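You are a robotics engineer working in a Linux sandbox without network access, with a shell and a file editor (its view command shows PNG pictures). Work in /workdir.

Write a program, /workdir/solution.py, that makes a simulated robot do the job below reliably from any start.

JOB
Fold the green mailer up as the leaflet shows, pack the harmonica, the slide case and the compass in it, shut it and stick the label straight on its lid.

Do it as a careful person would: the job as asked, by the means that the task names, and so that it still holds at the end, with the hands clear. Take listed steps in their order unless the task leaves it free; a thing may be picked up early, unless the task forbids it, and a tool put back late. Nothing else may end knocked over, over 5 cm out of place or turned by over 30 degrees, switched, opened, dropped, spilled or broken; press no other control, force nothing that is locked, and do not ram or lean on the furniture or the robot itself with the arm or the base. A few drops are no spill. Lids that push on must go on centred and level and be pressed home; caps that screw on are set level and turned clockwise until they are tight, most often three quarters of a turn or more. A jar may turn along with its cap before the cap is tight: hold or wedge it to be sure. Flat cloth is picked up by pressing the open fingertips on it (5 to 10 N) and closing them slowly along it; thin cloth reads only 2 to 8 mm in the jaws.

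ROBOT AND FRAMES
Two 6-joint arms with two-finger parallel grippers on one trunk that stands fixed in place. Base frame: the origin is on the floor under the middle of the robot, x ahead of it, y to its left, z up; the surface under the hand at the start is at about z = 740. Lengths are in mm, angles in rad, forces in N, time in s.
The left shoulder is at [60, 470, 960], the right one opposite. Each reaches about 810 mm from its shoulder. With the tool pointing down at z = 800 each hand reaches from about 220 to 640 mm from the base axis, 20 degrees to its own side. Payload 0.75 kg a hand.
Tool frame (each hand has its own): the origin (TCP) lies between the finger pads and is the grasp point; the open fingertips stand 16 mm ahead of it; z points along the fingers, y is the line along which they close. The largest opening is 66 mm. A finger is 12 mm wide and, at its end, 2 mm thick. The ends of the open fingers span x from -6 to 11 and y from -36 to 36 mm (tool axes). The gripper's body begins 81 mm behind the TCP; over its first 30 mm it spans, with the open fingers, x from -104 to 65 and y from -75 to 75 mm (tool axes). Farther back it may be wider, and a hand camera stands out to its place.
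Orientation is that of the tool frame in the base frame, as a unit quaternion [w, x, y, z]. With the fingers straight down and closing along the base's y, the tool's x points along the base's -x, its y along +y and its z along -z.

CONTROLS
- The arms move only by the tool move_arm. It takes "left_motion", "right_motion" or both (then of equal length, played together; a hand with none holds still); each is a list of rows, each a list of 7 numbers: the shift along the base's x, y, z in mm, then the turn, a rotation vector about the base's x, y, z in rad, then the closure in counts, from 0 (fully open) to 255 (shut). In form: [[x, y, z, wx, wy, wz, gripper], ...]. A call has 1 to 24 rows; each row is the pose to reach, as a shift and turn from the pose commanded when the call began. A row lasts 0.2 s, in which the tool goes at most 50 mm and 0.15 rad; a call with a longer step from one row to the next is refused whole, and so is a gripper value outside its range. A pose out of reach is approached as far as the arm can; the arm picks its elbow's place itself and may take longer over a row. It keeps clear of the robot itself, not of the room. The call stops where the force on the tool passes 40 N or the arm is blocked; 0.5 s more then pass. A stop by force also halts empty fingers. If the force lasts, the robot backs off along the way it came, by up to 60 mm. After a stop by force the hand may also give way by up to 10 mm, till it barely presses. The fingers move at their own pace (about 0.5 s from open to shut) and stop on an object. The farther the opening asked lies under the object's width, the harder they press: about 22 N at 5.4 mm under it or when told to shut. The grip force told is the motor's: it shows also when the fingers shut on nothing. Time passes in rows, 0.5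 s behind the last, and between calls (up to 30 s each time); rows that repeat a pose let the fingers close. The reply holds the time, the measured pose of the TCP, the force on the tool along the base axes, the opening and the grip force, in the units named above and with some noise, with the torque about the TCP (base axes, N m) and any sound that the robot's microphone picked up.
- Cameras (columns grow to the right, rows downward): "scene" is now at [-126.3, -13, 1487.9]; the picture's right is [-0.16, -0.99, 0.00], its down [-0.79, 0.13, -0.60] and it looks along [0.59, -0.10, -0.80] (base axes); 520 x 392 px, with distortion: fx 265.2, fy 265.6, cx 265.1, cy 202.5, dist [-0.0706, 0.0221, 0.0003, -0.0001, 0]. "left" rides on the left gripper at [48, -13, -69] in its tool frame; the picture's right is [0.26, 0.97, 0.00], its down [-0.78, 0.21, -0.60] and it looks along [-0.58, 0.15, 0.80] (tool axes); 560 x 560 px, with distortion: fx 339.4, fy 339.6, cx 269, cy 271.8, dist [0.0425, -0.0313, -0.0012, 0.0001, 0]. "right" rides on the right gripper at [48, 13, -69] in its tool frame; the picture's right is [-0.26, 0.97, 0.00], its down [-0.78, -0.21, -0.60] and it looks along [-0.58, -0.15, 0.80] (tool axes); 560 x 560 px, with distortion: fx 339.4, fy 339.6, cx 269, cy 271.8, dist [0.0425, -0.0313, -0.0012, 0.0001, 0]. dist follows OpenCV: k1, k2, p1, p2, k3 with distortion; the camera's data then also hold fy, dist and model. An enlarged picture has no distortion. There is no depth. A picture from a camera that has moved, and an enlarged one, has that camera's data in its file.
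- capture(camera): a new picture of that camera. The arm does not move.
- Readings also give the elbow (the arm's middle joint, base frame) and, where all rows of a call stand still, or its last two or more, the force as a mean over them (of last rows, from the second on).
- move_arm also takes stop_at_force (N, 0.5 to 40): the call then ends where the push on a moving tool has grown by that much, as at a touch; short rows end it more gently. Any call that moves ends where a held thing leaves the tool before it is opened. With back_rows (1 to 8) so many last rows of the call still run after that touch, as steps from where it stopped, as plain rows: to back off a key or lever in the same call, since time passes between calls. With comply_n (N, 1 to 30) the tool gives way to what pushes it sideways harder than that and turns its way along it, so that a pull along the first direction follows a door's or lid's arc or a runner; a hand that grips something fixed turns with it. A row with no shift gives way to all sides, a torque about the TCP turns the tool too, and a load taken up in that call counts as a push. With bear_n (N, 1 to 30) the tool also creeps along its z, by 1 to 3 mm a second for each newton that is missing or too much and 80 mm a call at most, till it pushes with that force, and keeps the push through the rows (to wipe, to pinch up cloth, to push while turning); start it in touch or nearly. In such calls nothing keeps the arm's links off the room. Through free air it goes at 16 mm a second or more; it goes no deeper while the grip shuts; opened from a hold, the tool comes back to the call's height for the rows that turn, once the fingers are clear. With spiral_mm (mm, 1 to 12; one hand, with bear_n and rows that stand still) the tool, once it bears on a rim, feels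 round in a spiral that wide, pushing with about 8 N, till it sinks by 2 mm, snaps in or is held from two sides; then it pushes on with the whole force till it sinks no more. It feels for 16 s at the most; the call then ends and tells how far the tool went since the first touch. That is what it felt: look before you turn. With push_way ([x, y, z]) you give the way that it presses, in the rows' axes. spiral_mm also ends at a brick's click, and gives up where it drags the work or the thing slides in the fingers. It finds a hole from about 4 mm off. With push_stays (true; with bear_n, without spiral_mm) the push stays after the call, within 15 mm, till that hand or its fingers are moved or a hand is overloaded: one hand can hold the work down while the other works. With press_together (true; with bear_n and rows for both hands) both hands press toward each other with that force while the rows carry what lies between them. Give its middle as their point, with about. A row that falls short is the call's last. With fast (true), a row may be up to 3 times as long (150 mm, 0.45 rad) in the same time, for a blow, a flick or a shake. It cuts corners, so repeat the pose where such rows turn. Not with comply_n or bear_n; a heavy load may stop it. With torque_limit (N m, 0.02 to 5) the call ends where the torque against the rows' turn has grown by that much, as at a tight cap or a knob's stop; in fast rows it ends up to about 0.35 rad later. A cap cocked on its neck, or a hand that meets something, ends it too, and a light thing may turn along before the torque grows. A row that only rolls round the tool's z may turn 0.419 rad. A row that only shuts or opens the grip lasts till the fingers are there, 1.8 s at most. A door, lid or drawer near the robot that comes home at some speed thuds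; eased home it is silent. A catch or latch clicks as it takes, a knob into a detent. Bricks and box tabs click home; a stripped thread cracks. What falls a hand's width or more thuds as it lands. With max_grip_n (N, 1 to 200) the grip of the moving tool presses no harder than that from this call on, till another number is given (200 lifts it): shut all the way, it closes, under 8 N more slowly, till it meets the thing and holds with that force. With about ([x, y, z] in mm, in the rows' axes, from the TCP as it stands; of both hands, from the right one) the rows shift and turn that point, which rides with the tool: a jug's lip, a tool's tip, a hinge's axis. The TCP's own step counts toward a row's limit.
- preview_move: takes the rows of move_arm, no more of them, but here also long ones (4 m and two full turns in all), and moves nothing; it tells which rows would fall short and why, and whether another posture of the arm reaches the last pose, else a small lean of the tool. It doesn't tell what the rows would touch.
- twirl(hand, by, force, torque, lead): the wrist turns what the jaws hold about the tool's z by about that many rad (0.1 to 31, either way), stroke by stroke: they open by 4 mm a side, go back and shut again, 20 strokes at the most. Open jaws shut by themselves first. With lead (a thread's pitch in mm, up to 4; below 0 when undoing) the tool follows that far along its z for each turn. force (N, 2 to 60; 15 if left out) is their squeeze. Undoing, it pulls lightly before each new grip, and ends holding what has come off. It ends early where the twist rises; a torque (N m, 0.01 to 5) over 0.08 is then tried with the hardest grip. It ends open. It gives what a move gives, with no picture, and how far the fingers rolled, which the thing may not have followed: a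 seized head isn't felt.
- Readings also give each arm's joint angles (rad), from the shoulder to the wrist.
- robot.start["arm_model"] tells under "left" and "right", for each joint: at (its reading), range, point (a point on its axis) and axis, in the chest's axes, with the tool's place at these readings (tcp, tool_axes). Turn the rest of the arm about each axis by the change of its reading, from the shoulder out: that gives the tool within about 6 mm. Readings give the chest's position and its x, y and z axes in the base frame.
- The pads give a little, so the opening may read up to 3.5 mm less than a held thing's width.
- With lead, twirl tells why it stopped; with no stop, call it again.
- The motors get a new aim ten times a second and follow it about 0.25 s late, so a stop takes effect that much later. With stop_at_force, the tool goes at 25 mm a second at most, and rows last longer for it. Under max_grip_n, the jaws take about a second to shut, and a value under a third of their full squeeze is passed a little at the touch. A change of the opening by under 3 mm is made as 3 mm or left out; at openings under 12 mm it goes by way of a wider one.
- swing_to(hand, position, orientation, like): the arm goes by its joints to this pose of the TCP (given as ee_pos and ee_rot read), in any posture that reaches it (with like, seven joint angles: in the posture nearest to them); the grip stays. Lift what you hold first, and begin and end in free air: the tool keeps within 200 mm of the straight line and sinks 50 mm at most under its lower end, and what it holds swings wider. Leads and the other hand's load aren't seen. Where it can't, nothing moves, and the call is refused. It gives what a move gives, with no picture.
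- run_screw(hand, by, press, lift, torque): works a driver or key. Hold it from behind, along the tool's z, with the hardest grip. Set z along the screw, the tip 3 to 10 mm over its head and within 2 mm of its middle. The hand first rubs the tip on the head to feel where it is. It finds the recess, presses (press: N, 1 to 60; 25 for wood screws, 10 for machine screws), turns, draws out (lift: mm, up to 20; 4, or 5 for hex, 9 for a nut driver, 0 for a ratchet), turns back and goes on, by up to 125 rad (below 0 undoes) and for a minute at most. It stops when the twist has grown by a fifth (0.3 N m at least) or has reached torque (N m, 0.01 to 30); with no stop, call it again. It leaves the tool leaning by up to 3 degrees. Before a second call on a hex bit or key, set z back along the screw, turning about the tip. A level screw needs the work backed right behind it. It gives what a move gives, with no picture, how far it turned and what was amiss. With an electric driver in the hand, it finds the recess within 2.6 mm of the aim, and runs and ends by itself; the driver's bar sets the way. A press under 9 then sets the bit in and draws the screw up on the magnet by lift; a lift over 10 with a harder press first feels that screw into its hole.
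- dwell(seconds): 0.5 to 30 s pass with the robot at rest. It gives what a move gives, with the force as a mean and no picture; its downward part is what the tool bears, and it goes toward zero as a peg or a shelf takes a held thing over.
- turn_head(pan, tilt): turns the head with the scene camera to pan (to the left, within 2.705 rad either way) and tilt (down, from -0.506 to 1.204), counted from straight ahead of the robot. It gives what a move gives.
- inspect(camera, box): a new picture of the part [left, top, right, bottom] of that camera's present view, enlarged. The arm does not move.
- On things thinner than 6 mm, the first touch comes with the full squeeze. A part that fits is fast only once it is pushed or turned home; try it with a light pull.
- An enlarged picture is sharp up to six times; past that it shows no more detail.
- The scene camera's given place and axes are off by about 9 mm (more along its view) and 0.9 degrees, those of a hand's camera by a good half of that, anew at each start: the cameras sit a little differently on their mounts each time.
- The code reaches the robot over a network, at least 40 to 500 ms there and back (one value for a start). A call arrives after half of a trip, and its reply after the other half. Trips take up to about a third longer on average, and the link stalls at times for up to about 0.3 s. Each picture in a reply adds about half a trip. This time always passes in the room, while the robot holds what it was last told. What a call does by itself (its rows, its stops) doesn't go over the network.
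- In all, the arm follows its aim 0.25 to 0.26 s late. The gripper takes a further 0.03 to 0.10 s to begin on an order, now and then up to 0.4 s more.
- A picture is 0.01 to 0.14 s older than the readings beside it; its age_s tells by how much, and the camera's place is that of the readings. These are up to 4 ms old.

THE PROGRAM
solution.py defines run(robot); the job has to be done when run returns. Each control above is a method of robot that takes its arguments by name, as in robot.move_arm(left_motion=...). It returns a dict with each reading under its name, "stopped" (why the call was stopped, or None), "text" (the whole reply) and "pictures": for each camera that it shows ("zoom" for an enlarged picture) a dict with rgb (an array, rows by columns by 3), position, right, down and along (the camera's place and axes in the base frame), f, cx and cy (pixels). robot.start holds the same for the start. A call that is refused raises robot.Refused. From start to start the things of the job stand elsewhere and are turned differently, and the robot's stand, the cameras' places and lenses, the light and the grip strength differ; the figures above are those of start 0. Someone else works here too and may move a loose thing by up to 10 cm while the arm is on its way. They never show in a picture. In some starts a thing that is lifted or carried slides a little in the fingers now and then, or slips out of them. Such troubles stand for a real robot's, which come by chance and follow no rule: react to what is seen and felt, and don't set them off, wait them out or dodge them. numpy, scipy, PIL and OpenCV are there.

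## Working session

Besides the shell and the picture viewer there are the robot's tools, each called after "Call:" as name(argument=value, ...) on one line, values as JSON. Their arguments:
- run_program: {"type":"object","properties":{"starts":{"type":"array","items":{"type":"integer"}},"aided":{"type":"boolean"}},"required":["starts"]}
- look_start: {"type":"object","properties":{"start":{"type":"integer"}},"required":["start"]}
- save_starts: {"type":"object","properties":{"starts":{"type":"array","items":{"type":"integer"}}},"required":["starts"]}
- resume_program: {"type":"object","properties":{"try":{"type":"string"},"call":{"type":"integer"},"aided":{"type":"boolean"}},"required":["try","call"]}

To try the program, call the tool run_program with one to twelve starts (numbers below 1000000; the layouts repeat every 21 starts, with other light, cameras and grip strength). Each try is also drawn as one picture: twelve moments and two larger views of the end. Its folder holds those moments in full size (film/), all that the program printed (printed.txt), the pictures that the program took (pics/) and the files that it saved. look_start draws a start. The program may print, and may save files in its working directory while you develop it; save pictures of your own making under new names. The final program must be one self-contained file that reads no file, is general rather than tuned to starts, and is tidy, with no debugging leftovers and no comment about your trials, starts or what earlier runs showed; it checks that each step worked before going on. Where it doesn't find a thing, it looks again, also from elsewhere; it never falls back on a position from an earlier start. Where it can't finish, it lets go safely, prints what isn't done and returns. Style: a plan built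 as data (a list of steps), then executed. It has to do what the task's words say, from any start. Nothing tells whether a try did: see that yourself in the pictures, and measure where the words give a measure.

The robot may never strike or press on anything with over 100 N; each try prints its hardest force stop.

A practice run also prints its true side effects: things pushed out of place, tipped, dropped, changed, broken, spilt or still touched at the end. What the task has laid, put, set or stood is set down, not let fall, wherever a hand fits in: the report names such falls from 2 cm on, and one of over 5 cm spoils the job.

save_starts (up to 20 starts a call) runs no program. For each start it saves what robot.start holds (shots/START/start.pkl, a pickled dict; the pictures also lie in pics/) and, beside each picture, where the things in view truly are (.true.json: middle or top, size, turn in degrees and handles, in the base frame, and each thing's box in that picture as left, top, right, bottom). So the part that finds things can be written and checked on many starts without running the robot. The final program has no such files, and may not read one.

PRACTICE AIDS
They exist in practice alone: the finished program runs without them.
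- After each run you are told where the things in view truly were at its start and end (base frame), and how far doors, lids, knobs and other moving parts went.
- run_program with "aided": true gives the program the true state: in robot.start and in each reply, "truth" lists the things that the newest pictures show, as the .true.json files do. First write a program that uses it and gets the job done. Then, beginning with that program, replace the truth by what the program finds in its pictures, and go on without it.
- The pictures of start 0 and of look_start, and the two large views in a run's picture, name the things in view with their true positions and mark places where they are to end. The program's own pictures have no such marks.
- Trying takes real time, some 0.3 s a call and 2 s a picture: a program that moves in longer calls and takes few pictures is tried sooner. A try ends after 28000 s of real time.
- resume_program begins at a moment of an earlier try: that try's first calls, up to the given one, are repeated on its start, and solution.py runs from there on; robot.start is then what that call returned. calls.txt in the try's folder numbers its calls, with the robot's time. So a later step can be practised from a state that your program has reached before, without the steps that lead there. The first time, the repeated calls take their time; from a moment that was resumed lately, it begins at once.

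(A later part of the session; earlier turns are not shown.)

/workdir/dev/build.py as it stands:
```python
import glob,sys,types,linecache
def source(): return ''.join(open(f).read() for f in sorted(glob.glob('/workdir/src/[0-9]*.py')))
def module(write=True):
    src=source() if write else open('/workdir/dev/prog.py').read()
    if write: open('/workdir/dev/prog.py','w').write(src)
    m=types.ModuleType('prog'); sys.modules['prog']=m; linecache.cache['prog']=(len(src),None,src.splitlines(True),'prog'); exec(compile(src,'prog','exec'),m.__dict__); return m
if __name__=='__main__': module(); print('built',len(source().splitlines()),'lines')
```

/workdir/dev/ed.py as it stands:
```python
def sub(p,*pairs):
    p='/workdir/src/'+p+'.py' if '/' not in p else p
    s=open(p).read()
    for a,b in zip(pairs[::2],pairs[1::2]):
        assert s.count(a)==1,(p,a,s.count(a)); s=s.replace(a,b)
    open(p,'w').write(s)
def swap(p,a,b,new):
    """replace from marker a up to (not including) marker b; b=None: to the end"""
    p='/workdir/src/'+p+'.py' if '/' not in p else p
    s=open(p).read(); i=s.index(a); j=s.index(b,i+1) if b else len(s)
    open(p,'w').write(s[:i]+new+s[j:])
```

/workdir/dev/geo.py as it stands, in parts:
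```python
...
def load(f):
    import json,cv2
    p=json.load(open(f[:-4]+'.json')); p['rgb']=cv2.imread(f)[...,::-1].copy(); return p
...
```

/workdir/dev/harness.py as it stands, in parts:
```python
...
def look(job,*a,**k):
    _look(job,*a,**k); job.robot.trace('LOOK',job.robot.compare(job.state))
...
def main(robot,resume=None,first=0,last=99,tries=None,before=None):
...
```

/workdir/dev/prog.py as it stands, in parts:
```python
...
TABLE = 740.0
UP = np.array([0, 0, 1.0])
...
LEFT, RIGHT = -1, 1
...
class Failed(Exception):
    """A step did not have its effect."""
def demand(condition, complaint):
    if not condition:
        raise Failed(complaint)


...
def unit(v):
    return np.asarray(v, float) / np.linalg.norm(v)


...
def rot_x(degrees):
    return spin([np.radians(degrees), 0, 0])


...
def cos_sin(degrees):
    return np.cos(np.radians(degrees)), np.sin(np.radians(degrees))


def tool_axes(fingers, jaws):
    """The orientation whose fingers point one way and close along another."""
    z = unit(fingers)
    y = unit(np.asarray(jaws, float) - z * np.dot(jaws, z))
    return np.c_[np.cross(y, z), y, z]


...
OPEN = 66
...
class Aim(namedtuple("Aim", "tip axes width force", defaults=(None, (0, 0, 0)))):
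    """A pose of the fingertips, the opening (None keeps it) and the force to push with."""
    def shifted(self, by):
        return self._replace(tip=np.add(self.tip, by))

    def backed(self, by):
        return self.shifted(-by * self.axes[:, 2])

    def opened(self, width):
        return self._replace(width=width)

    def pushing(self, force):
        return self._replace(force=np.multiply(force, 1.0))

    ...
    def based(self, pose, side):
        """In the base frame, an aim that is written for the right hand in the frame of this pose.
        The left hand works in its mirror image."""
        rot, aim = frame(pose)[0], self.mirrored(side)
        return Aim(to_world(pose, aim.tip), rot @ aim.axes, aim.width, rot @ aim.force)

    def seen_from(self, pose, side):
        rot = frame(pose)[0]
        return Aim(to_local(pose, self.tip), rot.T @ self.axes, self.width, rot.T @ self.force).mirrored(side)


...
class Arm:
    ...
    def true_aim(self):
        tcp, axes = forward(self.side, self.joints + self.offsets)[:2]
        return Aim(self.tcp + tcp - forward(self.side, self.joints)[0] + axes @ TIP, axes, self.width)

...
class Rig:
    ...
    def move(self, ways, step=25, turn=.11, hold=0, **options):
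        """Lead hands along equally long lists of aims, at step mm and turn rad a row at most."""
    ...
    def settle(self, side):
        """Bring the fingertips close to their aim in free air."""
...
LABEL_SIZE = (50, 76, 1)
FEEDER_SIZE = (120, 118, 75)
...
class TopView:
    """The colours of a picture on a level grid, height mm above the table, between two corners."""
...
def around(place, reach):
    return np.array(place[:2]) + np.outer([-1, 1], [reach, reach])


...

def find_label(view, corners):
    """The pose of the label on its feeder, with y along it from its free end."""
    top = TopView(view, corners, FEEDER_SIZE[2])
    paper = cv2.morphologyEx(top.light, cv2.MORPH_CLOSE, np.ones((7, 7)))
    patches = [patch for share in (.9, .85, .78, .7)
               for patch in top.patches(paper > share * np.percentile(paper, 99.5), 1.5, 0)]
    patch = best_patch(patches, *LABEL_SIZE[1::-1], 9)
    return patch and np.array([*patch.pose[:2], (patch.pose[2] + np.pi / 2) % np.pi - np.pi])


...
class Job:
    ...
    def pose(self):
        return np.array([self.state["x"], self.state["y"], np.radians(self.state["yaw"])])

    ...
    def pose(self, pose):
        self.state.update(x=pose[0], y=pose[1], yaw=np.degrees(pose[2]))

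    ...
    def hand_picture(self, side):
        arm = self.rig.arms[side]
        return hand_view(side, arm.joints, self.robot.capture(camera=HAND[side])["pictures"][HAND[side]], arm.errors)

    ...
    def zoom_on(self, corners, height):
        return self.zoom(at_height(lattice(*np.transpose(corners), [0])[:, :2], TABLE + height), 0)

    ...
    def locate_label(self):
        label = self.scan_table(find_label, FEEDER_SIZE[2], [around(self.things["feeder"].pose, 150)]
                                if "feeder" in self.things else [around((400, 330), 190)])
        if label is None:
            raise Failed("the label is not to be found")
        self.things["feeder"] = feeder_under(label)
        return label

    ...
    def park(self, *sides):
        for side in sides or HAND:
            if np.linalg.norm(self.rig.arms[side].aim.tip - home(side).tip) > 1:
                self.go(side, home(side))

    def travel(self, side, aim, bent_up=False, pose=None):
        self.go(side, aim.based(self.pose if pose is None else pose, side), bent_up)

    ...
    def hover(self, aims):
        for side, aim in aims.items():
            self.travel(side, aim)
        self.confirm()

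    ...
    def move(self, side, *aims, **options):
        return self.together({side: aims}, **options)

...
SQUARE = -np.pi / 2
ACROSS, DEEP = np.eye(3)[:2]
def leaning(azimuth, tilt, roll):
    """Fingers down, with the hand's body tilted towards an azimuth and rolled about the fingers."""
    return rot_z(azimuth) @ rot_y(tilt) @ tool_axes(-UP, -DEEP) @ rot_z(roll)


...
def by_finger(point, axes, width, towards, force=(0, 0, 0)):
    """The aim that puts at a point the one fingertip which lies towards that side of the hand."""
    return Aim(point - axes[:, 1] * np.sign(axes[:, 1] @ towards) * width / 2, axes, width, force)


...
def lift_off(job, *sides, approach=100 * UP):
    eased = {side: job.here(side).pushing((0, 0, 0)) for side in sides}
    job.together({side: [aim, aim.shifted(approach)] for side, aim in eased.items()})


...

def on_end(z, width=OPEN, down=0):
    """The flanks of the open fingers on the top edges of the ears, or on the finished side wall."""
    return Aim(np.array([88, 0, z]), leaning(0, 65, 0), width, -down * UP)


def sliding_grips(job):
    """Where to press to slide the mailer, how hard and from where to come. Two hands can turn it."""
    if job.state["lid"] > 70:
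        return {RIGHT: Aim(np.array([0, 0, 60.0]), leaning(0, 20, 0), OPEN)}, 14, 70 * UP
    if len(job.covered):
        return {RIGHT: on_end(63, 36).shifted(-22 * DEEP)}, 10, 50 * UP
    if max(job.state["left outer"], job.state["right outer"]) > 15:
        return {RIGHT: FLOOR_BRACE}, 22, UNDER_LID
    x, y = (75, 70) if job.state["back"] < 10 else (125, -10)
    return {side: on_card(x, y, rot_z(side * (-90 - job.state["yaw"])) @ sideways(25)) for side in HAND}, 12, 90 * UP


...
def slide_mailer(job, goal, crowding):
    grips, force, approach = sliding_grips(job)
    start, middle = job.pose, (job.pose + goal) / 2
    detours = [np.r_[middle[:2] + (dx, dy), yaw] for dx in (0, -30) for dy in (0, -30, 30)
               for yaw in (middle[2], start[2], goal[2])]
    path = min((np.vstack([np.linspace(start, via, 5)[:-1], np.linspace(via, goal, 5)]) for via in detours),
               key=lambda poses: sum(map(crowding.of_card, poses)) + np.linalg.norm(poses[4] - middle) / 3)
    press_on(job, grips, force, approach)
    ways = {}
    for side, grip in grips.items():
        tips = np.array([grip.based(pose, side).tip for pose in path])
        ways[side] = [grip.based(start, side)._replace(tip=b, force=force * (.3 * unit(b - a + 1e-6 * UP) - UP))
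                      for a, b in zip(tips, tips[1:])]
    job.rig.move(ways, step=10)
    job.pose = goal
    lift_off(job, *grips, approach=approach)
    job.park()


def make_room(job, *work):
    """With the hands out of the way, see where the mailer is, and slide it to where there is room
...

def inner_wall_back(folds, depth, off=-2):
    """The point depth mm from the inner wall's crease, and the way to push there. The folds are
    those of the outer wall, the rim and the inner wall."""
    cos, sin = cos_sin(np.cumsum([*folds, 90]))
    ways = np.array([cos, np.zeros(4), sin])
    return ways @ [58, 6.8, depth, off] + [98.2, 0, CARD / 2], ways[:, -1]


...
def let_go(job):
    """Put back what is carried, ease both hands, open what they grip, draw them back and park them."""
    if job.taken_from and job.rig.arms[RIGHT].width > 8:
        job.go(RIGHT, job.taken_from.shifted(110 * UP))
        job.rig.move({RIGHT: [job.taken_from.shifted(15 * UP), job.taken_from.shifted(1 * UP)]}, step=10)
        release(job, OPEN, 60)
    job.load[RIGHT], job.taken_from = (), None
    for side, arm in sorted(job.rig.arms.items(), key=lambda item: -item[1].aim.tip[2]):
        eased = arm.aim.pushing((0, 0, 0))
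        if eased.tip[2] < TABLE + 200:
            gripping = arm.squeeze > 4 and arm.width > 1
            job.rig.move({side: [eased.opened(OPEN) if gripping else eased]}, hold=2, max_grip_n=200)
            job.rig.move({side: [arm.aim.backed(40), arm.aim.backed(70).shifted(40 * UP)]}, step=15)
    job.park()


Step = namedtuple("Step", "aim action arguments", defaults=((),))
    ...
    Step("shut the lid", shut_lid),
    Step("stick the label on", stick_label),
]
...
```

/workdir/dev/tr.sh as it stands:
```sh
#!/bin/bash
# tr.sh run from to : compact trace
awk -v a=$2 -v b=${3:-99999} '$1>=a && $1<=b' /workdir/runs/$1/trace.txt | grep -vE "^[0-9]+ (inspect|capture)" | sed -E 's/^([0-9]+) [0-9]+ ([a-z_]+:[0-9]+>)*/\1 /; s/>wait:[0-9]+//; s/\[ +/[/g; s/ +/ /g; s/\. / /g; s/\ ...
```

```bash
cd /workdir && python3 - <<'E'
import sys; sys.path.insert(0,'dev')
from ed import *
sub('40_things','''def find_label(view, corners):
    """The pose of the label on its feeder, with y along it from its free end."""
    top = TopView(view, corners, FEEDER_SIZE[2])''','''def find_label(view, corners, height=FEEDER_SIZE[2]):
    """The pose of the label at a height, with y along it and away from the robot, or None."""
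    top = TopView(view, corners, height)''')
swap('60_handling','def on_end','def sliding_grips','')
sub('70_sides','def inner_wall_back','''def on_end(z, width=OPEN, down=0):
    """The flanks of the open fingers on the top edges of the ears, or on the finished side wall."""
    return Aim(np.array([88, 0, z]), leaning(0, 65, 0), width, -down * UP)


def inner_wall_back''')
sub('60_handling','''{RIGHT: on_end(63, 36).shifted(-22 * DEEP)}, 10, 50 * UP''','''{RIGHT: Aim(np.array([24, -56.5, 40]), rot_x(10) @ leaning(0, 0, 0), 24)}, 0, 70 * UP''',
'''    """Where to press to slide the mailer, how hard and from where to come. Two hands can turn it."""''',
'''    """Where to press to slide the mailer, how hard and from where to come. Two hands can turn it.
    With things in it, it is not pressed but pinched by its front wall."""''',
'''    ways = {}
    for side, grip in grips.items():
        tips = np.array([grip.based(pose, side).tip for pose in path])
        ways[side] = [grip.based(start, side)._replace(tip=b, force=force * (.3 * unit(b - a + 1e-6 * UP) - UP))
                      for a, b in zip(tips, tips[1:])]
    job.rig.move(ways, step=10)
    job.pose = goal
''','''    if not force:
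        job.move(RIGHT, grips[RIGHT].opened(0), hold=3, max_grip_n=18)
    ways = {}
    for side, grip in grips.items():
        tips = np.array([grip.based(pose, side).tip for pose in path])
        ways[side] = [Aim(b, grip.based(start, side).axes, None, force * (.3 * unit(b - a + 1e-6 * UP) - UP))
                      for a, b in zip(tips, tips[1:])]
    job.rig.move(ways, step=10)
    job.pose = goal
    if not force:
        job.move(RIGHT, grips[RIGHT], hold=2, max_grip_n=200)
''')
open('src/85_label.py','w').write('''# ---------------------------------------------------------------- steps: the label

LID_TOP = 58.5
Hold = namedtuple("Hold", "aside free swivel")  # where, how far from its end and how slantwise the label is held
MEANT_HOLD = Hold(0, 65.5, 78)
SHOWING, SHOWING_HEIGHT = np.array([330, 0, SQUARE]), 240


def at_label(y, z, width, pitch=58, hold=MEANT_HOLD):
    """The jaws one above the other, pointing along the label, with the lower fingertip at (y, z)."""
    axes = rot_x(-pitch) @ tool_axes([*cos_sin(hold.swivel), 0], -UP)
    return by_finger(np.array([hold.aside, y, z]), axes, width, -UP)


def laying(hold, slope, lift=0, width=0, back=0):
    """The held end of the label while its far end lies on the lid."""
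    cos, sin = cos_sin(slope)
    length = hold.free - np.interp(slope, (9, 34), (1.5, 0))
    return at_label(LABEL_SIZE[1] / 2 - length * cos - back, LID_TOP + length * sin + lift, width, 42, hold)


def dab(y, tilt=42):
    """The shut fingertips come down on the label's middle line and press."""
    touch = Aim(np.array([0, y, LID_TOP + 3]), leaning(0, tilt, 0), 0)
    return [touch.shifted(11 * UP), touch, touch.pushing(-6 * UP)]


def label_seen(job, place, height):
    corners = around(place, 80)
    return find_label(job.zoom_on(corners, height), corners, height)


def take_label(job):
    """Pinch the end that hangs over the feeder, while lifting it."""
    label = job.locate_label()
    job.travel(LEFT, at_label(-55, 150, 50), pose=label)
    job.move(LEFT, at_label(-55, 120, 50), at_label(-52, 62, 50), pose=label, step=20)
    job.rig.settle(LEFT); print(label, find_label(job.hand_picture(LEFT), around(label, 80)), job.robot.T.get('label'))
    job.move(LEFT, at_label(-32, 62, 50), at_label(-30, 71, 50), at_label(-27, 78, 46), pose=label, step=4)
    job.move(LEFT, at_label(-27, 82, 20), at_label(-28, 88, 0), pose=label, step=3, hold=4, max_grip_n=20)
    job.move(LEFT, at_label(-32, 105, 0), at_label(-32, 160, 0), pose=label, step=6)


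def measure_hold(job):
    """Show the held label to the scene camera."""
    job.load[LEFT] = [(0, 0, 50, 40)]
    job.travel(LEFT, at_label(-28, SHOWING_HEIGHT, 0, 0), pose=SHOWING)
    hand = job.rig.arms[LEFT].true_aim()
    label = label_seen(job, SHOWING, hand.tip[2] - TABLE)
    print(label, job.robot.T.get('label'))
    if label is None:
        job.load[LEFT] = ()
        raise Failed("the label is not between the fingers")
    hand = hand.seen_from(label, LEFT)
    return Hold(hand.tip[0], LABEL_SIZE[1] / 2 - hand.tip[1], np.degrees(np.arctan2(*hand.axes[1::-1, 2])))


def lay_label(job):
    """Set the label's far end on the lid, lower the rest, and let go while the other hand holds it down."""
    make_room(job, (LEFT, [laying(MEANT_HOLD, 42, 70), laying(MEANT_HOLD, 9, 0, 14, 30)]), (RIGHT, dab(32) + dab(-33)))
    if label_seen(job, job.pose, LID_TOP) is not None:
        return
    if not job.load[LEFT]:
        take_label(job)
    hold = measure_hold(job); print(hold)
    job.hover({LEFT: laying(hold, 42, 70)})
    job.move(LEFT, laying(hold, 42, 12), step=12)
    job.rig.settle(LEFT)
    job.load[LEFT] = ()
    job.move(LEFT, laying(hold, 42, -2), *[laying(hold, slope) for slope in (34, 26, 18, 9)], step=4)
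    job.travel(RIGHT, dab(40)[0].shifted(35 * UP).backed(50))
    job.move(RIGHT, *dab(32), dab(32)[0], *dab(16), step=6, hold=2)
    job.move(LEFT, laying(hold, 9, 0, 14), hold=2, max_grip_n=200)
    job.move(LEFT, laying(hold, 9, 0, 14, 10), laying(hold, 9, 0, 14, 30), step=3)
    job.move(LEFT, laying(hold, 9, 60, 14, 50), step=15)
    job.park(LEFT)
    lift_off(job, RIGHT, approach=70 * UP)
    job.park()
    job.look()
    demand(label_seen(job, job.pose, LID_TOP) is not None, "the label does not lie on the lid")


def press_label(job):
    """Press the label on from its far end to its near one, and see that it lies straight."""
    job.park()
    job.look()
    label = label_seen(job, job.pose, LID_TOP)
    demand(label is not None, "the label does not lie on the lid")
    job.travel(RIGHT, dab(33)[0].shifted(50 * UP), pose=label)
    for y in np.linspace(33, -33, 8):
        job.move(RIGHT, *dab(y, 20), pose=label, step=6, hold=2)
        job.move(RIGHT, dab(y, 20)[0], pose=label)
    lift_off(job, RIGHT, approach=60 * UP)
    job.park()
    job.look()
    label = label_seen(job, job.pose, LID_TOP)
    print(label, job.pose, job.robot.T.get('label'))
    demand(label is not None and abs(label[2] - job.pose[2]) < np.radians(8), "the label is not straight")
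    demand(job.state["lid"] > 85, "the lid has come open")

''')
sub('90_plan','''    Step("stick the label on", stick_label),''','''    Step("lay the label on the lid", lay_label),
    Step("press the label on", press_label),''','''            gripping = arm.squeeze > 4 and arm.width > 1
            job.rig.move({side: [eased.opened(OPEN) if gripping else eased]}, hold=2, max_grip_n=200)
''','''            if arm.squeeze > 4 and not job.load[side]:
                eased = eased.opened(min(OPEN, arm.width + 20))
            job.rig.move({side: [eased]}, hold=2, max_grip_n=200)
''')
E
python3 dev/build.py
cat > solution.py <<'E'
import sys; sys.path.insert(0,'/workdir/dev')
from harness import *
def run(robot): main(robot,tries=2)
E
```

```text
built 1880 lines
```

Call:
run_program(starts=[0,3,7,11], aided=true)

```text
start 0: the program ran to its end; ended at 765 s after 388 calls; force stops 1, the hardest at 44 N; side effects: none; picture: runs/092_start0/film.png
truly, at the start (base frame, mm): green mailer middle [363.0, -69.0, 741.0], turned -113.0 degrees; harmonica middle [482.0, -531.0, 757.0], turned -179.0 degrees; green mailer inside top [367.0, -71.0, 743.0], turned -113.0 degrees; slide case middle [508.0, -362.0, 756.0], turned -178.0 degrees; compass middle [465.0, -445.0, 756.0], turned 158.0 degrees; label middle [400.0, 259.0, 815.0], turned -92.0 degrees; green mailer front wall middle [285.0, -36.0, 741.0], turned to 0.0 degrees (shut 90.0, open 0.0); green mailer left front ear middle [333.0, 74.0, 741.0], turned to -0.0 degrees (shut 90.0, open 0.0); green mailer left outer wall middle [413.0, 48.0, 741.0], turned to -0.0 degrees (shut 90.0, open 0.0); green mailer right front ear middle [239.0, -147.0, 741.0], turned to -0.0 degrees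 (shut 90.0, open 0.0); green mailer left wall top middle [426.0, 78.0, 741.0], turned to 0.0 degrees (shut 90.0, open 0.0); green mailer right outer wall middle [314.0, -187.0, 741.0], turned to -0.0 degrees (shut 90.0, open 0.0); green mailer back wall middle [442.0, -103.0, 741.0], turned to -0.0 degrees (shut 90.0, open 0.0); green mailer left inner wall middle [438.0, 107.0, 741.0], turned to 0.0 degrees (shut 90.0, open 0.0); green mailer left back ear middle [488.0, 8.0, 741.0], turned to 0.0 degrees (shut 90.0, open 0.0); green mailer right wall top middle [301.0, -216.0, 741.0], turned to 0.0 degrees (shut 90.0, open 0.0)
truly, at the end (base frame, mm): green mailer middle [397.0, -70.0, 741.0], turned -89.0 degrees; harmonica middle [482.0, -531.0, 757.0], turned -179.0 degrees; green mailer inside top [401.0, -70.0, 743.0], turned -89.0 degrees; slide case middle [508.0, -362.0, 756.0], turned -178.0 degrees; compass middle [465.0, -445.0, 756.0], turned 158.0 degrees; label middle [400.0, 259.0, 815.0], turned -92.0 degrees; label feeder middle [445.0, 258.0, 777.0], turned -92.0 degrees; keepsake board middle [485.0, -446.0, 744.0], turned 178.0 degrees; green mailer right wall top middle [399.0, -196.0, 796.0], turned to 44.4 degrees (shut 90.0, open 0.0); green mailer right inner wall middle [399.0, -171.0, 815.0], turned to 40.5 degrees (shut 90.0, open 0.0); green mailer right lid wing middle [477.0, -177.0, 853.0], turned to -1.3 degrees (shut 90.0, open 0.0); green mailer right front ear middle [365.0, -166.0, 771.0], turned to 89.3 degrees (shut 90.0, open 0.0); green mailer right outer wall middle [399.0, -183.0, 767.0], turned to 61.4 degrees (shut 90.0, open 0.0); green mailer right back ear middle [436.0, -164.0, 773.0], turned to 90.7 degrees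 (shut 90.0, open 0.0); green mailer left inner wall middle [394.0, 121.0, 743.0], turned to 0.1 degrees (shut 90.0, open 0.0); green mailer tuck flap middle [490.0, -69.0, 931.0], turned to 0.0 degrees (shut 90.0, open 0.0)
truly, parts that move: green mailer front wall turns from 90 (shut) to 0 (open) degrees: 0 at the start, 0 to 142.6 on the way, 85.4 at the end; green mailer left front ear turns from 90 (shut) to 0 (open) degrees: -0 at the start, -17.4 to 153.1 on the way, 76.5 at the end; green mailer left outer wall turns from 90 (shut) to 0 (open) degrees: -0 at the start, -0 to 0.7 on the way, 0.6 at the end; green mailer right front ear turns from 90 (shut) to 0 (open) degrees: -0 at the start, -17.4 to 151.6 on the way, 89.3 at the end; green mailer left wall top turns from 90 (shut) to 0 (open) degrees: 0 at the start, -0.1 to 0.2 on the way, 0.2 at the end; green mailer right outer wall turns from 90 (shut) to 0 (open) degrees: -0 at the start, -0 to 107.5 on the way, 61.4 at the end; green mailer back wall turns from 90 (shut) to 0 (open) degrees: -0 at the start, -0 to 137.4 on the way, 79.7 at the end; green mailer left inner wall turns from 90 (shut) to 0 (open) degrees: 0 at the start, 0 to 0.1 on the way, 0.1 at the end
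Trouble while trying to lock the right side: the side wall's tabs did not take
375 lock_side:1534 stopped in row 5 (right hand): the force on the tool passed its limit at 44 N (the readings are from after the stop)
Trouble while trying to lock the right side: stopped in row 5 (right hand): the force on the tool passed its limit at 44 N (the readings are from after the stop); the commanded pose is now the measured one
FAILED 7 lock the right side @317 390,-67,-91.5 d[0.5 0.3 0.5] F=85/? B=77/? L=4/? lfe=92/? lbe=94/? lr=0/-1+0 rfe=90/89 rbe=92/87 ro=61/61 rr=107/42+65

start 3: the program ran to its end; ended at 395 s after 203 calls; force stops 1, the hardest at 40 N; side effects: none; picture: runs/092_start3/film.png
truly, at the start (base frame, mm): green mailer middle [341.0, -36.0, 741.0], turned -76.0 degrees; harmonica middle [459.0, -432.0, 757.0], turned 110.0 degrees; green mailer inside top [345.0, -35.0, 743.0], turned -76.0 degrees; slide case middle [628.0, -401.0, 756.0], turned 111.0 degrees; compass middle [535.0, -388.0, 756.0], turned 87.0 degrees; label middle [419.0, 265.0, 815.0], turned -90.0 degrees; green mailer right inner wall middle [388.0, -222.0, 741.0], turned to 0.0 degrees (shut 90.0, open 0.0); green mailer right wall top middle [380.0, -191.0, 741.0], turned to 0.0 degrees (shut 90.0, open 0.0); keepsake board middle [541.0, -407.0, 744.0], turned 107.0 degrees; green mailer right outer wall middle [372.0, -160.0, 741.0], turned to -0.0 degrees (shut 90.0, open 0.0); green mailer right front ear middle [288.0, -173.0, 741.0], turned to -0.0 degrees (shut 90.0, open 0.0); green mailer front wall middle [258.0, -57.0, 741.0], turned to 0.0 degrees (shut 90.0, open 0.0); green mailer left front ear middle [230.0, 59.0, 741.0], turned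 to -0.0 degrees (shut 90.0, open 0.0); green mailer left outer wall middle [310.0, 87.0, 741.0], turned to -0.0 degrees (shut 90.0, open 0.0); green mailer left wall top middle [302.0, 119.0, 741.0], turned to 0.0 degrees (shut 90.0, open 0.0); green mailer right back ear middle [452.0, -132.0, 741.0], turned to 0.0 degrees (shut 90.0, open 0.0)
truly, at the end (base frame, mm): green mailer middle [324.0, -11.0, 742.0], turned -107.0 degrees; harmonica middle [459.0, -432.0, 757.0], turned 110.0 degrees; green mailer inside top [328.0, -12.0, 743.0], turned -107.0 degrees; slide case middle [628.0, -401.0, 756.0], turned 111.0 degrees; compass middle [535.0, -388.0, 756.0], turned 87.0 degrees; label middle [419.0, 265.0, 815.0], turned -90.0 degrees; label feeder middle [464.0, 265.0, 777.0], turned -90.0 degrees; green mailer right inner wall middle [268.0, -194.0, 742.0], turned to 0.0 degrees (shut 90.0, open 0.0); green mailer right lid wing middle [429.0, -156.0, 815.0], turned to 1.4 degrees (shut 90.0, open 0.0); green mailer right wall top middle [277.0, -164.0, 741.0], turned to 0.0 degrees (shut 90.0, open 0.0); keepsake board middle [541.0, -407.0, 744.0], turned 107.0 degrees; green mailer left inner wall middle [380.0, 172.0, 742.0], turned to -0.0 degrees (shut 90.0, open 0.0); green mailer right back ear middle [358.0, -144.0, 767.0], turned to 23.0 degrees (shut 90.0, open 0.0); green mailer left front ear middle [301.0, 121.0, 769.0], turned to -0.8 degrees (shut 90.0, open 0.0); green mailer right outer wall middle [287.0, -133.0, 742.0], turned to -0.0 degrees (shut 90.0, open 0.0); green mailer left wall top middle [371.0, 142.0, 742.0], turned to -0.0 degrees (shut 90.0, open 0.0)
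truly, parts that move: green mailer right inner wall turns from 90 (shut) to 0 (open) degrees: 0 at the start, 0 to 0 on the way, 0 at the end; green mailer right wall top turns from 90 (shut) to 0 (open) degrees: 0 at the start, -0.1 to 0 on the way, 0 at the end; green mailer right outer wall turns from 90 (shut) to 0 (open) degrees: -0 at the start, -0 to 0.4 on the way, -0 at the end; green mailer right front ear turns from 90 (shut) to 0 (open) degrees: -0 at the start, -8.5 to -0 on the way, -0.8 at the end; green mailer front wall turns from 90 (shut) to 0 (open) degrees: 0 at the start, 0 to 138.9 on the way, 82.1 at the end; green mailer left front ear turns from 90 (shut) to 0 (open) degrees: -0 at the start, -8.5 to -0 on the way, -0.8 at the end; green mailer left outer wall turns from 90 (shut) to 0 (open) degrees: -0 at the start, -0 to 0.7 on the way, 0.6 at the end; green mailer left wall top turns from 90 (shut) to 0 (open) degrees: 0 at the start, 0 to 0 on the way, -0 at the end
Trouble while trying to raise the back wall: the back wall is not between the fingers
189 raise_back:1386 stopped in row 3 (left hand): the force on the tool passed its limit at 40 N (the readings are from after the stop)
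Trouble while trying to raise the back wall: stopped in row 3 (left hand): the force on the tool passed its limit at 40 N (the readings are from after the stop); the commanded pose is now the measured one
FAILED 3 raise the back wall @130 373,-25,-84.1 d[ 1.4  3.2 -0.5] F=95/82 B=87/7 lr=0/0+-1 rbe=10/63

start 7: the program ran to its end; ended at 396 s after 250 calls; force stops 2, the hardest at 46 N; side effects: none; picture: runs/092_start7/film.png
truly, at the start (base frame, mm): green mailer middle [357.0, -20.0, 741.0], turned -119.0 degrees; harmonica middle [600.0, -446.0, 757.0], turned -82.0 degrees; green mailer inside top [360.0, -22.0, 743.0], turned -119.0 degrees; slide case middle [429.0, -440.0, 756.0], turned -81.0 degrees; compass middle [517.0, -473.0, 756.0], turned -105.0 degrees; label middle [359.0, 285.0, 815.0], turned -89.0 degrees; green mailer front wall middle [282.0, 21.0, 741.0], turned to 0.0 degrees (shut 90.0, open 0.0); green mailer right front ear middle [225.0, -85.0, 741.0], turned to -0.0 degrees (shut 90.0, open 0.0); green mailer right outer wall middle [295.0, -132.0, 741.0], turned to -0.0 degrees (shut 90.0, open 0.0); green mailer right wall top middle [280.0, -160.0, 741.0], turned to 0.0 degrees (shut 90.0, open 0.0); green mailer back wall middle [432.0, -61.0, 741.0], turned to -0.0 degrees (shut 90.0, open 0.0); green mailer left front ear middle [340.0, 125.0, 741.0], turned to -0.0 degrees (shut 90.0, open 0.0); green mailer right back ear middle [373.0, -166.0, 741.0], turned to 0.0 degrees (shut 90.0, open 0.0); green mailer right inner wall middle [265.0, -188.0, 741.0], turned to 0.0 degrees (shut 90.0, open 0.0); green mailer left outer wall middle [418.0, 92.0, 741.0], turned to -0.0 degrees (shut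 90.0, open 0.0); green mailer left wall top middle [434.0, 120.0, 741.0], turned to 0.0 degrees (shut 90.0, open 0.0)
truly, at the end (base frame, mm): green mailer middle [384.0, -7.0, 742.0], turned -87.0 degrees; harmonica middle [600.0, -446.0, 757.0], turned -82.0 degrees; green mailer inside top [388.0, -6.0, 743.0], turned -87.0 degrees; slide case middle [429.0, -440.0, 756.0], turned -81.0 degrees; compass middle [517.0, -473.0, 756.0], turned -105.0 degrees; label middle [359.0, 285.0, 815.0], turned -89.0 degrees; label feeder middle [404.0, 286.0, 777.0], turned -89.0 degrees; keepsake board middle [515.0, -453.0, 744.0], turned -85.0 degrees; green mailer right inner wall middle [393.0, -198.0, 742.0], turned to -0.0 degrees (shut 90.0, open 0.0); green mailer left inner wall middle [376.0, 185.0, 742.0], turned to -0.0 degrees (shut 90.0, open 0.0); green mailer right front ear middle [330.0, -129.0, 769.0], turned to -0.7 degrees (shut 90.0, open 0.0); green mailer right wall top middle [392.0, -166.0, 742.0], turned to 1.1 degrees (shut 90.0, open 0.0); green mailer left wall top middle [377.0, 153.0, 742.0], turned to -0.0 degrees (shut 90.0, open 0.0); green mailer right lid wing middle [466.0, -111.0, 854.0], turned to -1.4 degrees (shut 90.0, open 0.0); green mailer left front ear middle [319.0, 110.0, 769.0], turned to -0.7 degrees (shut 90.0, open 0.0); green mailer left lid wing middle [456.0, 105.0, 854.0], turned to 0.1 degrees (shut 90.0, open 0.0)
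truly, parts that move: green mailer front wall turns from 90 (shut) to 0 (open) degrees: 0 at the start, 0 to 140.9 on the way, 83.4 at the end; green mailer right front ear turns from 90 (shut) to 0 (open) degrees: -0 at the start, -12.6 to -0 on the way, -0.7 at the end; green mailer right outer wall turns from 90 (shut) to 0 (open) degrees: -0 at the start, -0 to 0.1 on the way, -0 at the end; green mailer right wall top turns from 90 (shut) to 0 (open) degrees: 0 at the start, 0 to 1.1 on the way, 1.1 at the end; green mailer back wall turns from 90 (shut) to 0 (open) degrees: -0 at the start, -0 to 139.6 on the way, 80.3 at the end; green mailer left front ear turns from 90 (shut) to 0 (open) degrees: -0 at the start, -12.6 to -0 on the way, -0.7 at the end; green mailer right back ear turns from 90 (shut) to 0 (open) degrees: 0 at the start, -8.9 to 64.1 on the way, 1.9 at the end; green mailer right inner wall turns from 90 (shut) to 0 (open) degrees: 0 at the start, 0 to 0 on the way, -0 at the end
229 fold_ears:1444>fold_tabs:1421>make_room:1246>slide_mailer:1216>press_on:1155 stopped in row 5 (left hand): the force on the tool passed its limit at 40 N (the readings are from after the stop)
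Trouble while trying to fold the right ears in: stopped in row 5 (left hand): the force on the tool passed its limit at 40 N (the readings are from after the stop); the commanded pose is now the measured one
242 fold_ears:1444>fold_tabs:1421>make_room:1246>slide_mailer:1216>press_on:1155 stopped in row 5 (left hand): the force on the tool passed its limit at 46 N (the readings are from after the stop)
Trouble while trying to fold the right ears in: stopped in row 5 (left hand): the force on the tool passed its limit at 46 N (the readings are from after the stop); the commanded pose is now the measured one
FAILED 4 fold the right ears in @224 388,-3,-87.6 d[-0.  -0.2  0.4] F=84/? B=78/? lr=0/0+-1 rbe=5/1 rr=0/1+-1

start 11: the program ran to its end; ended at 708 s after 338 calls; force stops 1, the hardest at 40 N; side effects: none; picture: runs/092_start11/film.png
truly, at the start (base frame, mm): green mailer middle [356.0, -4.0, 741.0], turned -90.0 degrees; harmonica middle [379.0, -297.0, 757.0], turned 5.0 degrees; green mailer inside top [360.0, -4.0, 743.0], turned -90.0 degrees; slide case middle [365.0, -468.0, 756.0], turned 6.0 degrees; compass middle [402.0, -382.0, 756.0], turned -18.0 degrees; label middle [367.0, 372.0, 815.0], turned -97.0 degrees; green mailer front wall middle [271.0, -4.0, 741.0], turned to 0.0 degrees (shut 90.0, open 0.0); green mailer left front ear middle [272.0, 116.0, 741.0], turned to -0.0 degrees (shut 90.0, open 0.0); green mailer left outer wall middle [357.0, 123.0, 741.0], turned to -0.0 degrees (shut 90.0, open 0.0); green mailer right front ear middle [271.0, -123.0, 741.0], turned to -0.0 degrees (shut 90.0, open 0.0); green mailer back wall middle [442.0, -5.0, 741.0], turned to -0.0 degrees (shut 90.0, open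 0.0); green mailer right outer wall middle [355.0, -132.0, 741.0], turned to -0.0 degrees (shut 90.0, open 0.0); green mailer left wall top middle [357.0, 156.0, 741.0], turned to 0.0 degrees (shut 90.0, open 0.0); green mailer left back ear middle [441.0, 115.0, 741.0], turned to 0.0 degrees (shut 90.0, open 0.0); green mailer right wall top middle [355.0, -164.0, 741.0], turned to 0.0 degrees (shut 90.0, open 0.0); green mailer left inner wall middle [357.0, 187.0, 741.0], turned to 0.0 degrees (shut 90.0, open 0.0)
truly, at the end (base frame, mm): green mailer middle [402.0, 20.0, 741.0], turned -86.0 degrees; harmonica middle [379.0, -297.0, 757.0], turned 5.0 degrees; green mailer inside top [406.0, 20.0, 743.0], turned -86.0 degrees; slide case middle [365.0, -468.0, 756.0], turned 6.0 degrees; compass middle [402.0, -382.0, 756.0], turned -18.0 degrees; label middle [367.0, 372.0, 815.0], turned -97.0 degrees; label feeder middle [412.0, 366.0, 777.0], turned -97.0 degrees; keepsake board middle [382.0, -382.0, 744.0], turned 2.0 degrees; green mailer left inner wall middle [387.0, 211.0, 742.0], turned to -0.0 degrees (shut 90.0, open 0.0); green mailer left wall top middle [390.0, 179.0, 742.0], turned to 0.0 degrees (shut 90.0, open 0.0); green mailer left lid wing middle [468.0, 133.0, 854.0], turned to 0.0 degrees (shut 90.0, open 0.0); green mailer left front ear middle [360.0, 112.0, 772.0], turned to 89.6 degrees (shut 90.0, open 0.0); green mailer left outer wall middle [392.0, 147.0, 742.0], turned to 0.2 degrees (shut 90.0, open 0.0); green mailer right wall top middle [411.0, -105.0, 795.0], turned to 58.1 degrees (shut 90.0, open 0.0); green mailer right inner wall middle [409.0, -84.0, 819.0], turned to 14.2 degrees (shut 90.0, open 0.0); green mailer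 left back ear middle [431.0, 118.0, 773.0], turned to 88.5 degrees (shut 90.0, open 0.0)
truly, parts that move: green mailer front wall turns from 90 (shut) to 0 (open) degrees: 0 at the start, 0 to 140.9 on the way, 84.3 at the end; green mailer left front ear turns from 90 (shut) to 0 (open) degrees: -0 at the start, -12.7 to 152.2 on the way, 89.6 at the end; green mailer left outer wall turns from 90 (shut) to 0 (open) degrees: -0 at the start, -0 to 0.3 on the way, 0.2 at the end; green mailer right front ear turns from 90 (shut) to 0 (open) degrees: -0 at the start, -12.7 to 149.4 on the way, 89.2 at the end; green mailer back wall turns from 90 (shut) to 0 (open) degrees: -0 at the start, -0 to 139.5 on the way, 81.1 at the end; green mailer right outer wall turns from 90 (shut) to 0 (open) degrees: -0 at the start, -0 to 106 on the way, 60.7 at the end; green mailer left wall top turns from 90 (shut) to 0 (open) degrees: 0 at the start, 0 to 0 on the way, 0 at the end; green mailer left back ear turns from 90 (shut) to 0 (open) degrees: 0 at the start, -1.3 to 152.3 on the way, 88.5 at the end
Trouble while trying to lock the right side: the side wall's tabs did not take
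326 lock_side:1535 stopped in row 4 (right hand): the force on the tool passed its limit at 40 N (the readings are from after the stop)
Trouble while trying to lock the right side: stopped in row 4 (right hand): the force on the tool passed its limit at 40 N (the readings are from after the stop); the commanded pose is now the measured one
FAILED 7 lock the right side @265 389,8,-89.1 d[-0.1 -0.4 -0.1] F=84/? B=79/? L=3/? lfe=91/91 lbe=92/? rfe=89/? rbe=90/? ro=61/? rr=107/41+66
```

```bash
cd /workdir; ls runs | tail -4
```

```text
092_start0
092_start11
092_start3
092_start7
```

```bash
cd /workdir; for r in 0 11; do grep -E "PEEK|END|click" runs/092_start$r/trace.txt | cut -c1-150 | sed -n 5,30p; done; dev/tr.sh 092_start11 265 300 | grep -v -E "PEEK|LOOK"
```

```text
229 END 4 fold the right ears in True 378,-37,-90.2 d[-0.9 -0.5 -0.2] F=77/? B=67/? L=4/? rfe=90/88 rbe=92/90
271 END 5 fold the left ears in True 418,-75,-90.4 d[-0.6 -0.5  0.6] F=77/77 B=65/? L=4/? lfe=91/? lbe=94/? lr=0/-1+0 rfe=90/88 rbe=92/90
307 PEEK 90 F=77 lfe=91 rfe=93 ro=91 B=68 lbe=93 rt=3 ri=18 rbe=92 x=385 y=-74 yaw=-91
309 PEEK c0 F=75 lfe=91 rfe=126 ro=97 B=68 lbe=93 rt=6 ri=18 rbe=108 x=385 y=-74 yaw=-91
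311 PEEK c1 F=72 lfe=91 rfe=146 ro=102 B=66 lbe=93 rt=10 ri=20 rbe=129 x=385 y=-74 yaw=-91
313 PEEK creased F=65 lfe=91 rfe=149 ro=107 B=63 lbe=93 rt=5 ri=21 rbe=147 x=385 y=-74 yaw=-91
317 END 6 crease the right side True 390,-71,-90.4 d[-0.6 -0.7  0.6] F=69/68 B=59/61 L=4/? lfe=91/91 lbe=94/93 lr=0/0+-1 rfe=90/89 rbe=92/? ro=59/? rr
325 PEEK on ears F=84 lfe=93 B=80 lbe=95 ri=16 x=385 y=-74 yaw=-91
332 PEEK level lfe=95 rfe=93 ro=90 lbe=97 rt=68 ri=46 rbe=95 x=385 y=-74 yaw=-91
334 PEEK 32 lfe=96 rfe=89 ro=90 lbe=98 rt=68 ri=86 rbe=92 x=385 y=-72 yaw=-91
339 PEEK 24 lfe=98 rfe=89 ro=88 lbe=100 rt=66 ri=96 rbe=89 x=385 y=-71 yaw=-91
341 PEEK shut lfe=99 rfe=89 ro=89 lbe=101 rt=70 ri=109 rbe=89 x=385 y=-70 yaw=-91
343 PEEK 5 lfe=99 rfe=89 ro=89 lbe=100 rt=70 ri=110 rbe=89 x=385 y=-70 yaw=-91
345 PEEK -2 lfe=99 rfe=89 ro=90 lbe=100 rt=72 ri=108 rbe=89 x=384 y=-71 yaw=-91
347 PEEK -8 lfe=99 rfe=90 ro=90 lbe=100 rt=73 ri=106 rbe=90 x=384 y=-71 yaw=-91
349 PEEK -14 lfe=99 rfe=90 ro=90 lbe=100 rt=75 ri=105 rbe=90 x=384 y=-70 yaw=-92
369 PEEK on ears F=92 lfe=90 B=79 lbe=92 x=390 y=-73 yaw=-92
388 END 7 lock the right side False 390,-67,-91.5 d[0.5 0.3 0.5] F=85/? B=77/? L=4/? lfe=92/? lbe=94/? lr=0/-1+0 rfe=90/89 rbe=92/87 ro=61/61 rr=107/4
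200 END 4 fold the right ears in True 389,6,-88.3 d[ 0.  -0.3 -0.3] F=77/? B=66/? L=3/? rfe=89/? rbe=90/? rr=0/1+0
232 END 5 fold the left ears in True 389,5,-88.5 d[-0.3  0.1 -0.4] F=75/? B=62/? L=3/? lfe=90/91 lbe=91/? rfe=89/89 rbe=90/? rr=0/1+0
255 PEEK 90 F=74 lfe=91 rfe=89 B=67 ro=89 lbe=91 rt=7 ri=15 rbe=89 x=392 y=6 yaw=-88
257 PEEK c0 F=74 lfe=91 rfe=112 B=67 ro=95 lbe=91 rt=9 ri=15 rbe=104 x=392 y=6 yaw=-88
259 PEEK c1 F=71 lfe=91 rfe=142 B=66 ro=102 lbe=91 rt=13 ri=16 rbe=129 x=392 y=6 yaw=-88
261 PEEK creased F=66 lfe=91 rfe=147 B=63 ro=106 lbe=91 rt=9 ri=18 rbe=142 x=392 y=6 yaw=-88
265 END 6 crease the right side True 390,4,-88.3 d[ 0.5 -0.6 -0.3] F=68/67 B=57/62 L=3/? lfe=90/91 lbe=91/91 lr=0/0+-1 rfe=89/89 rbe=90/? ro=58/? rr=2
274 PEEK on ears F=84 lfe=92 lbe=94 rt=5 ri=13 x=392 y=6 yaw=-88
281 PEEK level lfe=94 rfe=92 ro=90 lbe=96 rt=72 ri=39 rbe=95 x=392 y=6 yaw=-88
283 PEEK 32 lfe=95 rfe=89 ro=89 lbe=97 rt=72 ri=82 rbe=91 x=392 y=7 yaw=-88
288 PEEK 24 lfe=91 rfe=89 ro=88 lbe=91 rt=70 ri=92 rbe=89 x=392 y=8 yaw=-88
290 PEEK shut lfe=92 rfe=89 ro=90 lbe=92 rt=69 ri=110 rbe=89 x=391 y=9 yaw=-89
292 PEEK 5 lfe=92 rfe=89 ro=90 lbe=91 rt=69 ri=110 rbe=89 x=391 y=9 yaw=-89
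294 PEEK -2 lfe=92 rfe=89 ro=90 lbe=91 rt=71 ri=108 rbe=89 x=391 y=9 yaw=-89
296 PEEK -8 lfe=92 rfe=90 ro=90 lbe=91 rt=73 ri=106 rbe=90 x=391 y=9 yaw=-89
298 PEEK -14 lfe=92 rfe=90 ro=90 lbe=91 rt=75 ri=105 rbe=90 x=391 y=9 yaw=-89
318 PEEK on ears F=92 lfe=90 B=80 lbe=88 x=396 y=7 yaw=-90
325 PEEK level lfe=98 rfe=90 ro=72 lbe=88 rt=108 ri=-9 rbe=106 x=404 y=11 yaw=-86
338 END 7 lock the right side False 389,8,-89.1 d[-0.1 -0.4 -0.1] F=84/? B=79/? L=3/? lfe=91/91 lbe=92/? rfe=89/? rbe=90/? ro=61/? rr=107/41+66
265 END 6 crease the right side True 390,4,-88.3 d[0.5 -0.6 -0.3] F=68/67 B=57/62 L=3/? lfe=90/91 lbe=91/91 lr=0/0+-1 rfe=89/89 rbe=90/? ro=58/? rr=23/5+13
265 SNAP 7 lock the right side
266 lift_off:1162 |l [-32 -3 114] e[2.2 -0.8 -0.6] f[0 0 -3] w0/18 
271 lock_side:1523 |l [-89 1 72] e[-0.6 0.8 0.5] f[-2 -5 4] w66/0 
272 lock_side:1524 |l [-87 0 65] e[1.2 0.2 5.4] f[2 0 18] w64/0 
273 lock_side:1525 |l [-85 0 57] e[2.7 0.4 6.3] f[-3 -6 16] w34/0 
279 lock_side:1533 |r [84 -1 64] e[2.2 -0.1 -1.7] f[7 -4 4] w66/0 
280 lock_side:1534 |r [77 0 38] e[1.4 1 -0.4] f[4 -4 4] w56/0 
282 lock_side:1535 |r [84 0 18] e[-1.1 2.9 3.3] f[6 -3 4] w30/1 
284 lock_side:1536 |r [87 -2 16] e[-0.9 1.2 0.8] f[3 -3 1] w24/0 stopped in row 2 (right hand): the held thing left the tool
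287 lock_side:1536 |l [-84 2 57] e[3.7 1.5 5.8] f[1 -2 13] w35/0 |r [87 -2 16] e[-0.9 0.8 0.9] f[-5 4 -3] w24/0 
289 lock_side:1537 |r [92 -4 16] e[-2.1 -1.1 -0.3] f[-11 6 0] w9/25 
291 lock_side:1540 |r [92 -5 16] e[-3.3 -1.7 -0.9] f[-7 3 13] w9/25 
293 lock_side:1540 |r [92 -5 15] e[-2.7 -1.7 -0.5] f[3 -4 10] w8/24 
295 lock_side:1540 |r [93 -4 15] e[-2.3 -1.6 -0.7] f[7 -6 11] w10/25 
297 lock_side:1540 |r [95 -4 14] e[0 -1.7 -1.3] f[13 -8 12] w15/25 
299 lock_side:1542 |r [92 -4 14] e[-2.6 -0.9 -1.7] f[-9 4 0] w8/24 
300 lock_side:1543 |r [93 -4 15] e[-1.8 -1.3 -0.8] f[-4 1 -3] w35/0 
```

```bash
cd /workdir && grep -E "PEEK|END|click" runs/085_start11/trace.txt | cut -c1-150 | head -14; dev/tr.sh 085_start11 238 255 | grep -v -E "PEEK|LOOK"; dev/tr.sh 092_start11 250 262 | grep -v -E "PEEK|LOOK"; grep -n "crease_side" -A32 runs/085_start11/solution.py | head -5; ls dev
```

```text
245 PEEK under ri=4 rt=16 lfe=89 rfe=88 lbe=91 B=66 F=74 rbe=89 ro=4 x=394 y=10 yaw=-88
247 PEEK 45 ri=12 rt=28 lfe=89 lbe=91 B=66 F=74 rbe=89 ro=41 x=394 y=10 yaw=-88
249 PEEK 90 ri=7 rt=22 lfe=89 rfe=99 lbe=91 B=66 F=74 rbe=97 ro=92 x=394 y=10 yaw=-88
251 PEEK creased ri=17 rt=56 lfe=89 rfe=115 lbe=91 B=67 F=72 rbe=115 ro=97 x=394 y=10 yaw=-88
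255 END 6 crease the right side True 392,9,-88.4 d[ 0.4 -0.2 -0.4] F=75/71 B=64/65 lfe=90/89 lbe=92/91 lr=0/0+-1 rfe=88/88 rbe=91/? ro=55/? rr=45/31+1
264 PEEK on ears ri=11 rt=31 lfe=91 lbe=89 B=87 x=394 y=9 yaw=-88
269 PEEK up ri=20 rt=54 lfe=92 rfe=90 lbe=91 rbe=90 ro=90 x=394 y=9 yaw=-88
271 PEEK level ri=24 rt=87 lfe=93 rfe=90 lbe=92 rbe=90 ro=90 x=394 y=9 yaw=-88
273 PEEK 32 ri=55 rt=98 lfe=97 rfe=89 lbe=96 rbe=89 ro=88 x=394 y=12 yaw=-89
278 PEEK 24 ri=70 rt=92 lfe=89 rfe=89 lbe=91 rbe=89 ro=88 x=394 y=12 yaw=-89
280 PEEK shut ri=109 rt=70 lfe=90 rfe=89 lbe=92 rbe=89 ro=89 x=394 y=12 yaw=-89
282 PEEK down ri=108 rt=71 lfe=90 rfe=89 lbe=91 rbe=89 ro=89 x=394 y=12 yaw=-89
284 PEEK -2 ri=101 rt=79 lfe=90 rfe=89 lbe=91 rbe=89 ro=90 x=394 y=12 yaw=-89
285 631 lock_side:1509  |r [94 -2 17] e[-1.2  0.7  1.7] f[ 7 -5 12] w10/24 heard: click, click
238 pry:1251 |r [163 -7 49] e[-5.4 -6.6 -2.4] f[4 0 -3] w66/0 
239 wait:373 |l [-38 -4 4] e[-3.3 -1.8 -0.6] f[2 3 22] w0/19 |r [161 -6 52] e[-7.8 -6.3 0.2] f[3 0 -2] w66/0 
240 pry:1253 |r [199 0 29] e[0.5 -0 -1.7] f[-5 5 -4] w66/0 
241 crease_side:1469 |r [211 -1 57] e[0.9 -1.1 -1.3] f[-4 5 -3] w66/0 
243 crease_side:1472 |r [201 -1 20] e[-0.1 -0.8 -2.6] f[-1 3 3] w66/0 
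244 crease_side:1473 |r [179 -1 37] e[0.8 -0.5 -0.1] f[-4 6 -4] w66/0 
246 crease_side:1474 |r [127 1 108] e[-2.4 0.6 3.5] f[1 1 -2] w66/0 
248 crease_side:1475 |r [68 -4 103] e[-3.5 -3.7 -0.4] f[6 -5 4] w66/0 
250 crease_side:1476 |l [-36 -3 4] e[-2.9 -1.8 -0.8] f[5 2 23] w0/19 |r [69 -3 74] e[-1.8 -3 4.4] f[-1 -3 18] w22/0 
252 wait:373 |l [-36 -3 4] e[-2.8 -1.8 -0.8] f[3 1 25] w0/19 |r [69 -3 74] e[-1.4 -2.7 3.8] f[-1 -5 16] w22/0 
253 crease_side:1478 |l [-36 -4 4] e[-2.9 -2 -0.6] f[-6 -3 17] w0/19 |r [122 -1 90] e[0.6 -0.6 -3 ] f[-4 5 -3] w66/0 
254 crease_side:1479 |r [154 1 154] e[1 0.8 -2.9] f[-3 5 -3] w66/0 
255 END 6 crease the right side True 392,9,-88.4 d[0.4 -0.2 -0.4] F=75/71 B=64/65 lfe=90/89 lbe=92/91 lr=0/0+-1 rfe=88/88 rbe=91/? ro=55/? rr=45/31+11
255 SNAP 7 lock the right side
251 crease_side:1503 |r [200 0 20] e[-0.4 -0.4 -2.1] f[-1 0 2] w66/0 
252 crease_side:1504 |r [179 -1 36] e[0.2 -1.1 -1 ] f[-4 5 -4] w66/0 
253 crease_side:1505 |r [129 0 106] e[-0.4 -0.3 1.7] f[2 0 -4] w66/0 
254 crease_side:1506 |r [77 -1 99] e[-1.3 -0.9 -0.3] f[4 -5 3] w66/0 
256 crease_side:1507 |r [69 -3 96] e[-3 -3.1 -2.8] f[7 -4 5] w66/0 
258 crease_side:1507 |r [64 -3 91] e[-3.4 -3.4 -0.9] f[5 -4 12] w55/0 
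260 crease_side:1507 |r [75 -6 69] e[3.4 -6.3 -5.5] f[-1 -2 15] w28/0 
262 wait:379 |l [-37 -3 4] e[-1.8 -0.6 -0.3] f[2 3 25] w0/19 |r [80 -7 58] e[9.2 -6.9 -15.8] f[1 -1 9] w31/2 
__pycache__
blank.py
body.py
build.py
ca.py
cal.pkl
cal1.py
cal2.py
cb.py
cc.py
cd.py
core.py
data.py
dry.py
ed.py
fb.py
gap.py
geo.py
harness.py
kin.py
lg.py
logs.py
model.py
opt.py
plot.py
prog.py
rect.py
rig.py
sheet.py
steps.py
sv1.py
sv2.py
t1.py
t2.py
t3.py
t4.py
t5.py
t6.py
t7.py
td.py
te.py
tf.py
tj.py
top.py
tr.sh
tv.py
tv2.py
zooms.pkl
```

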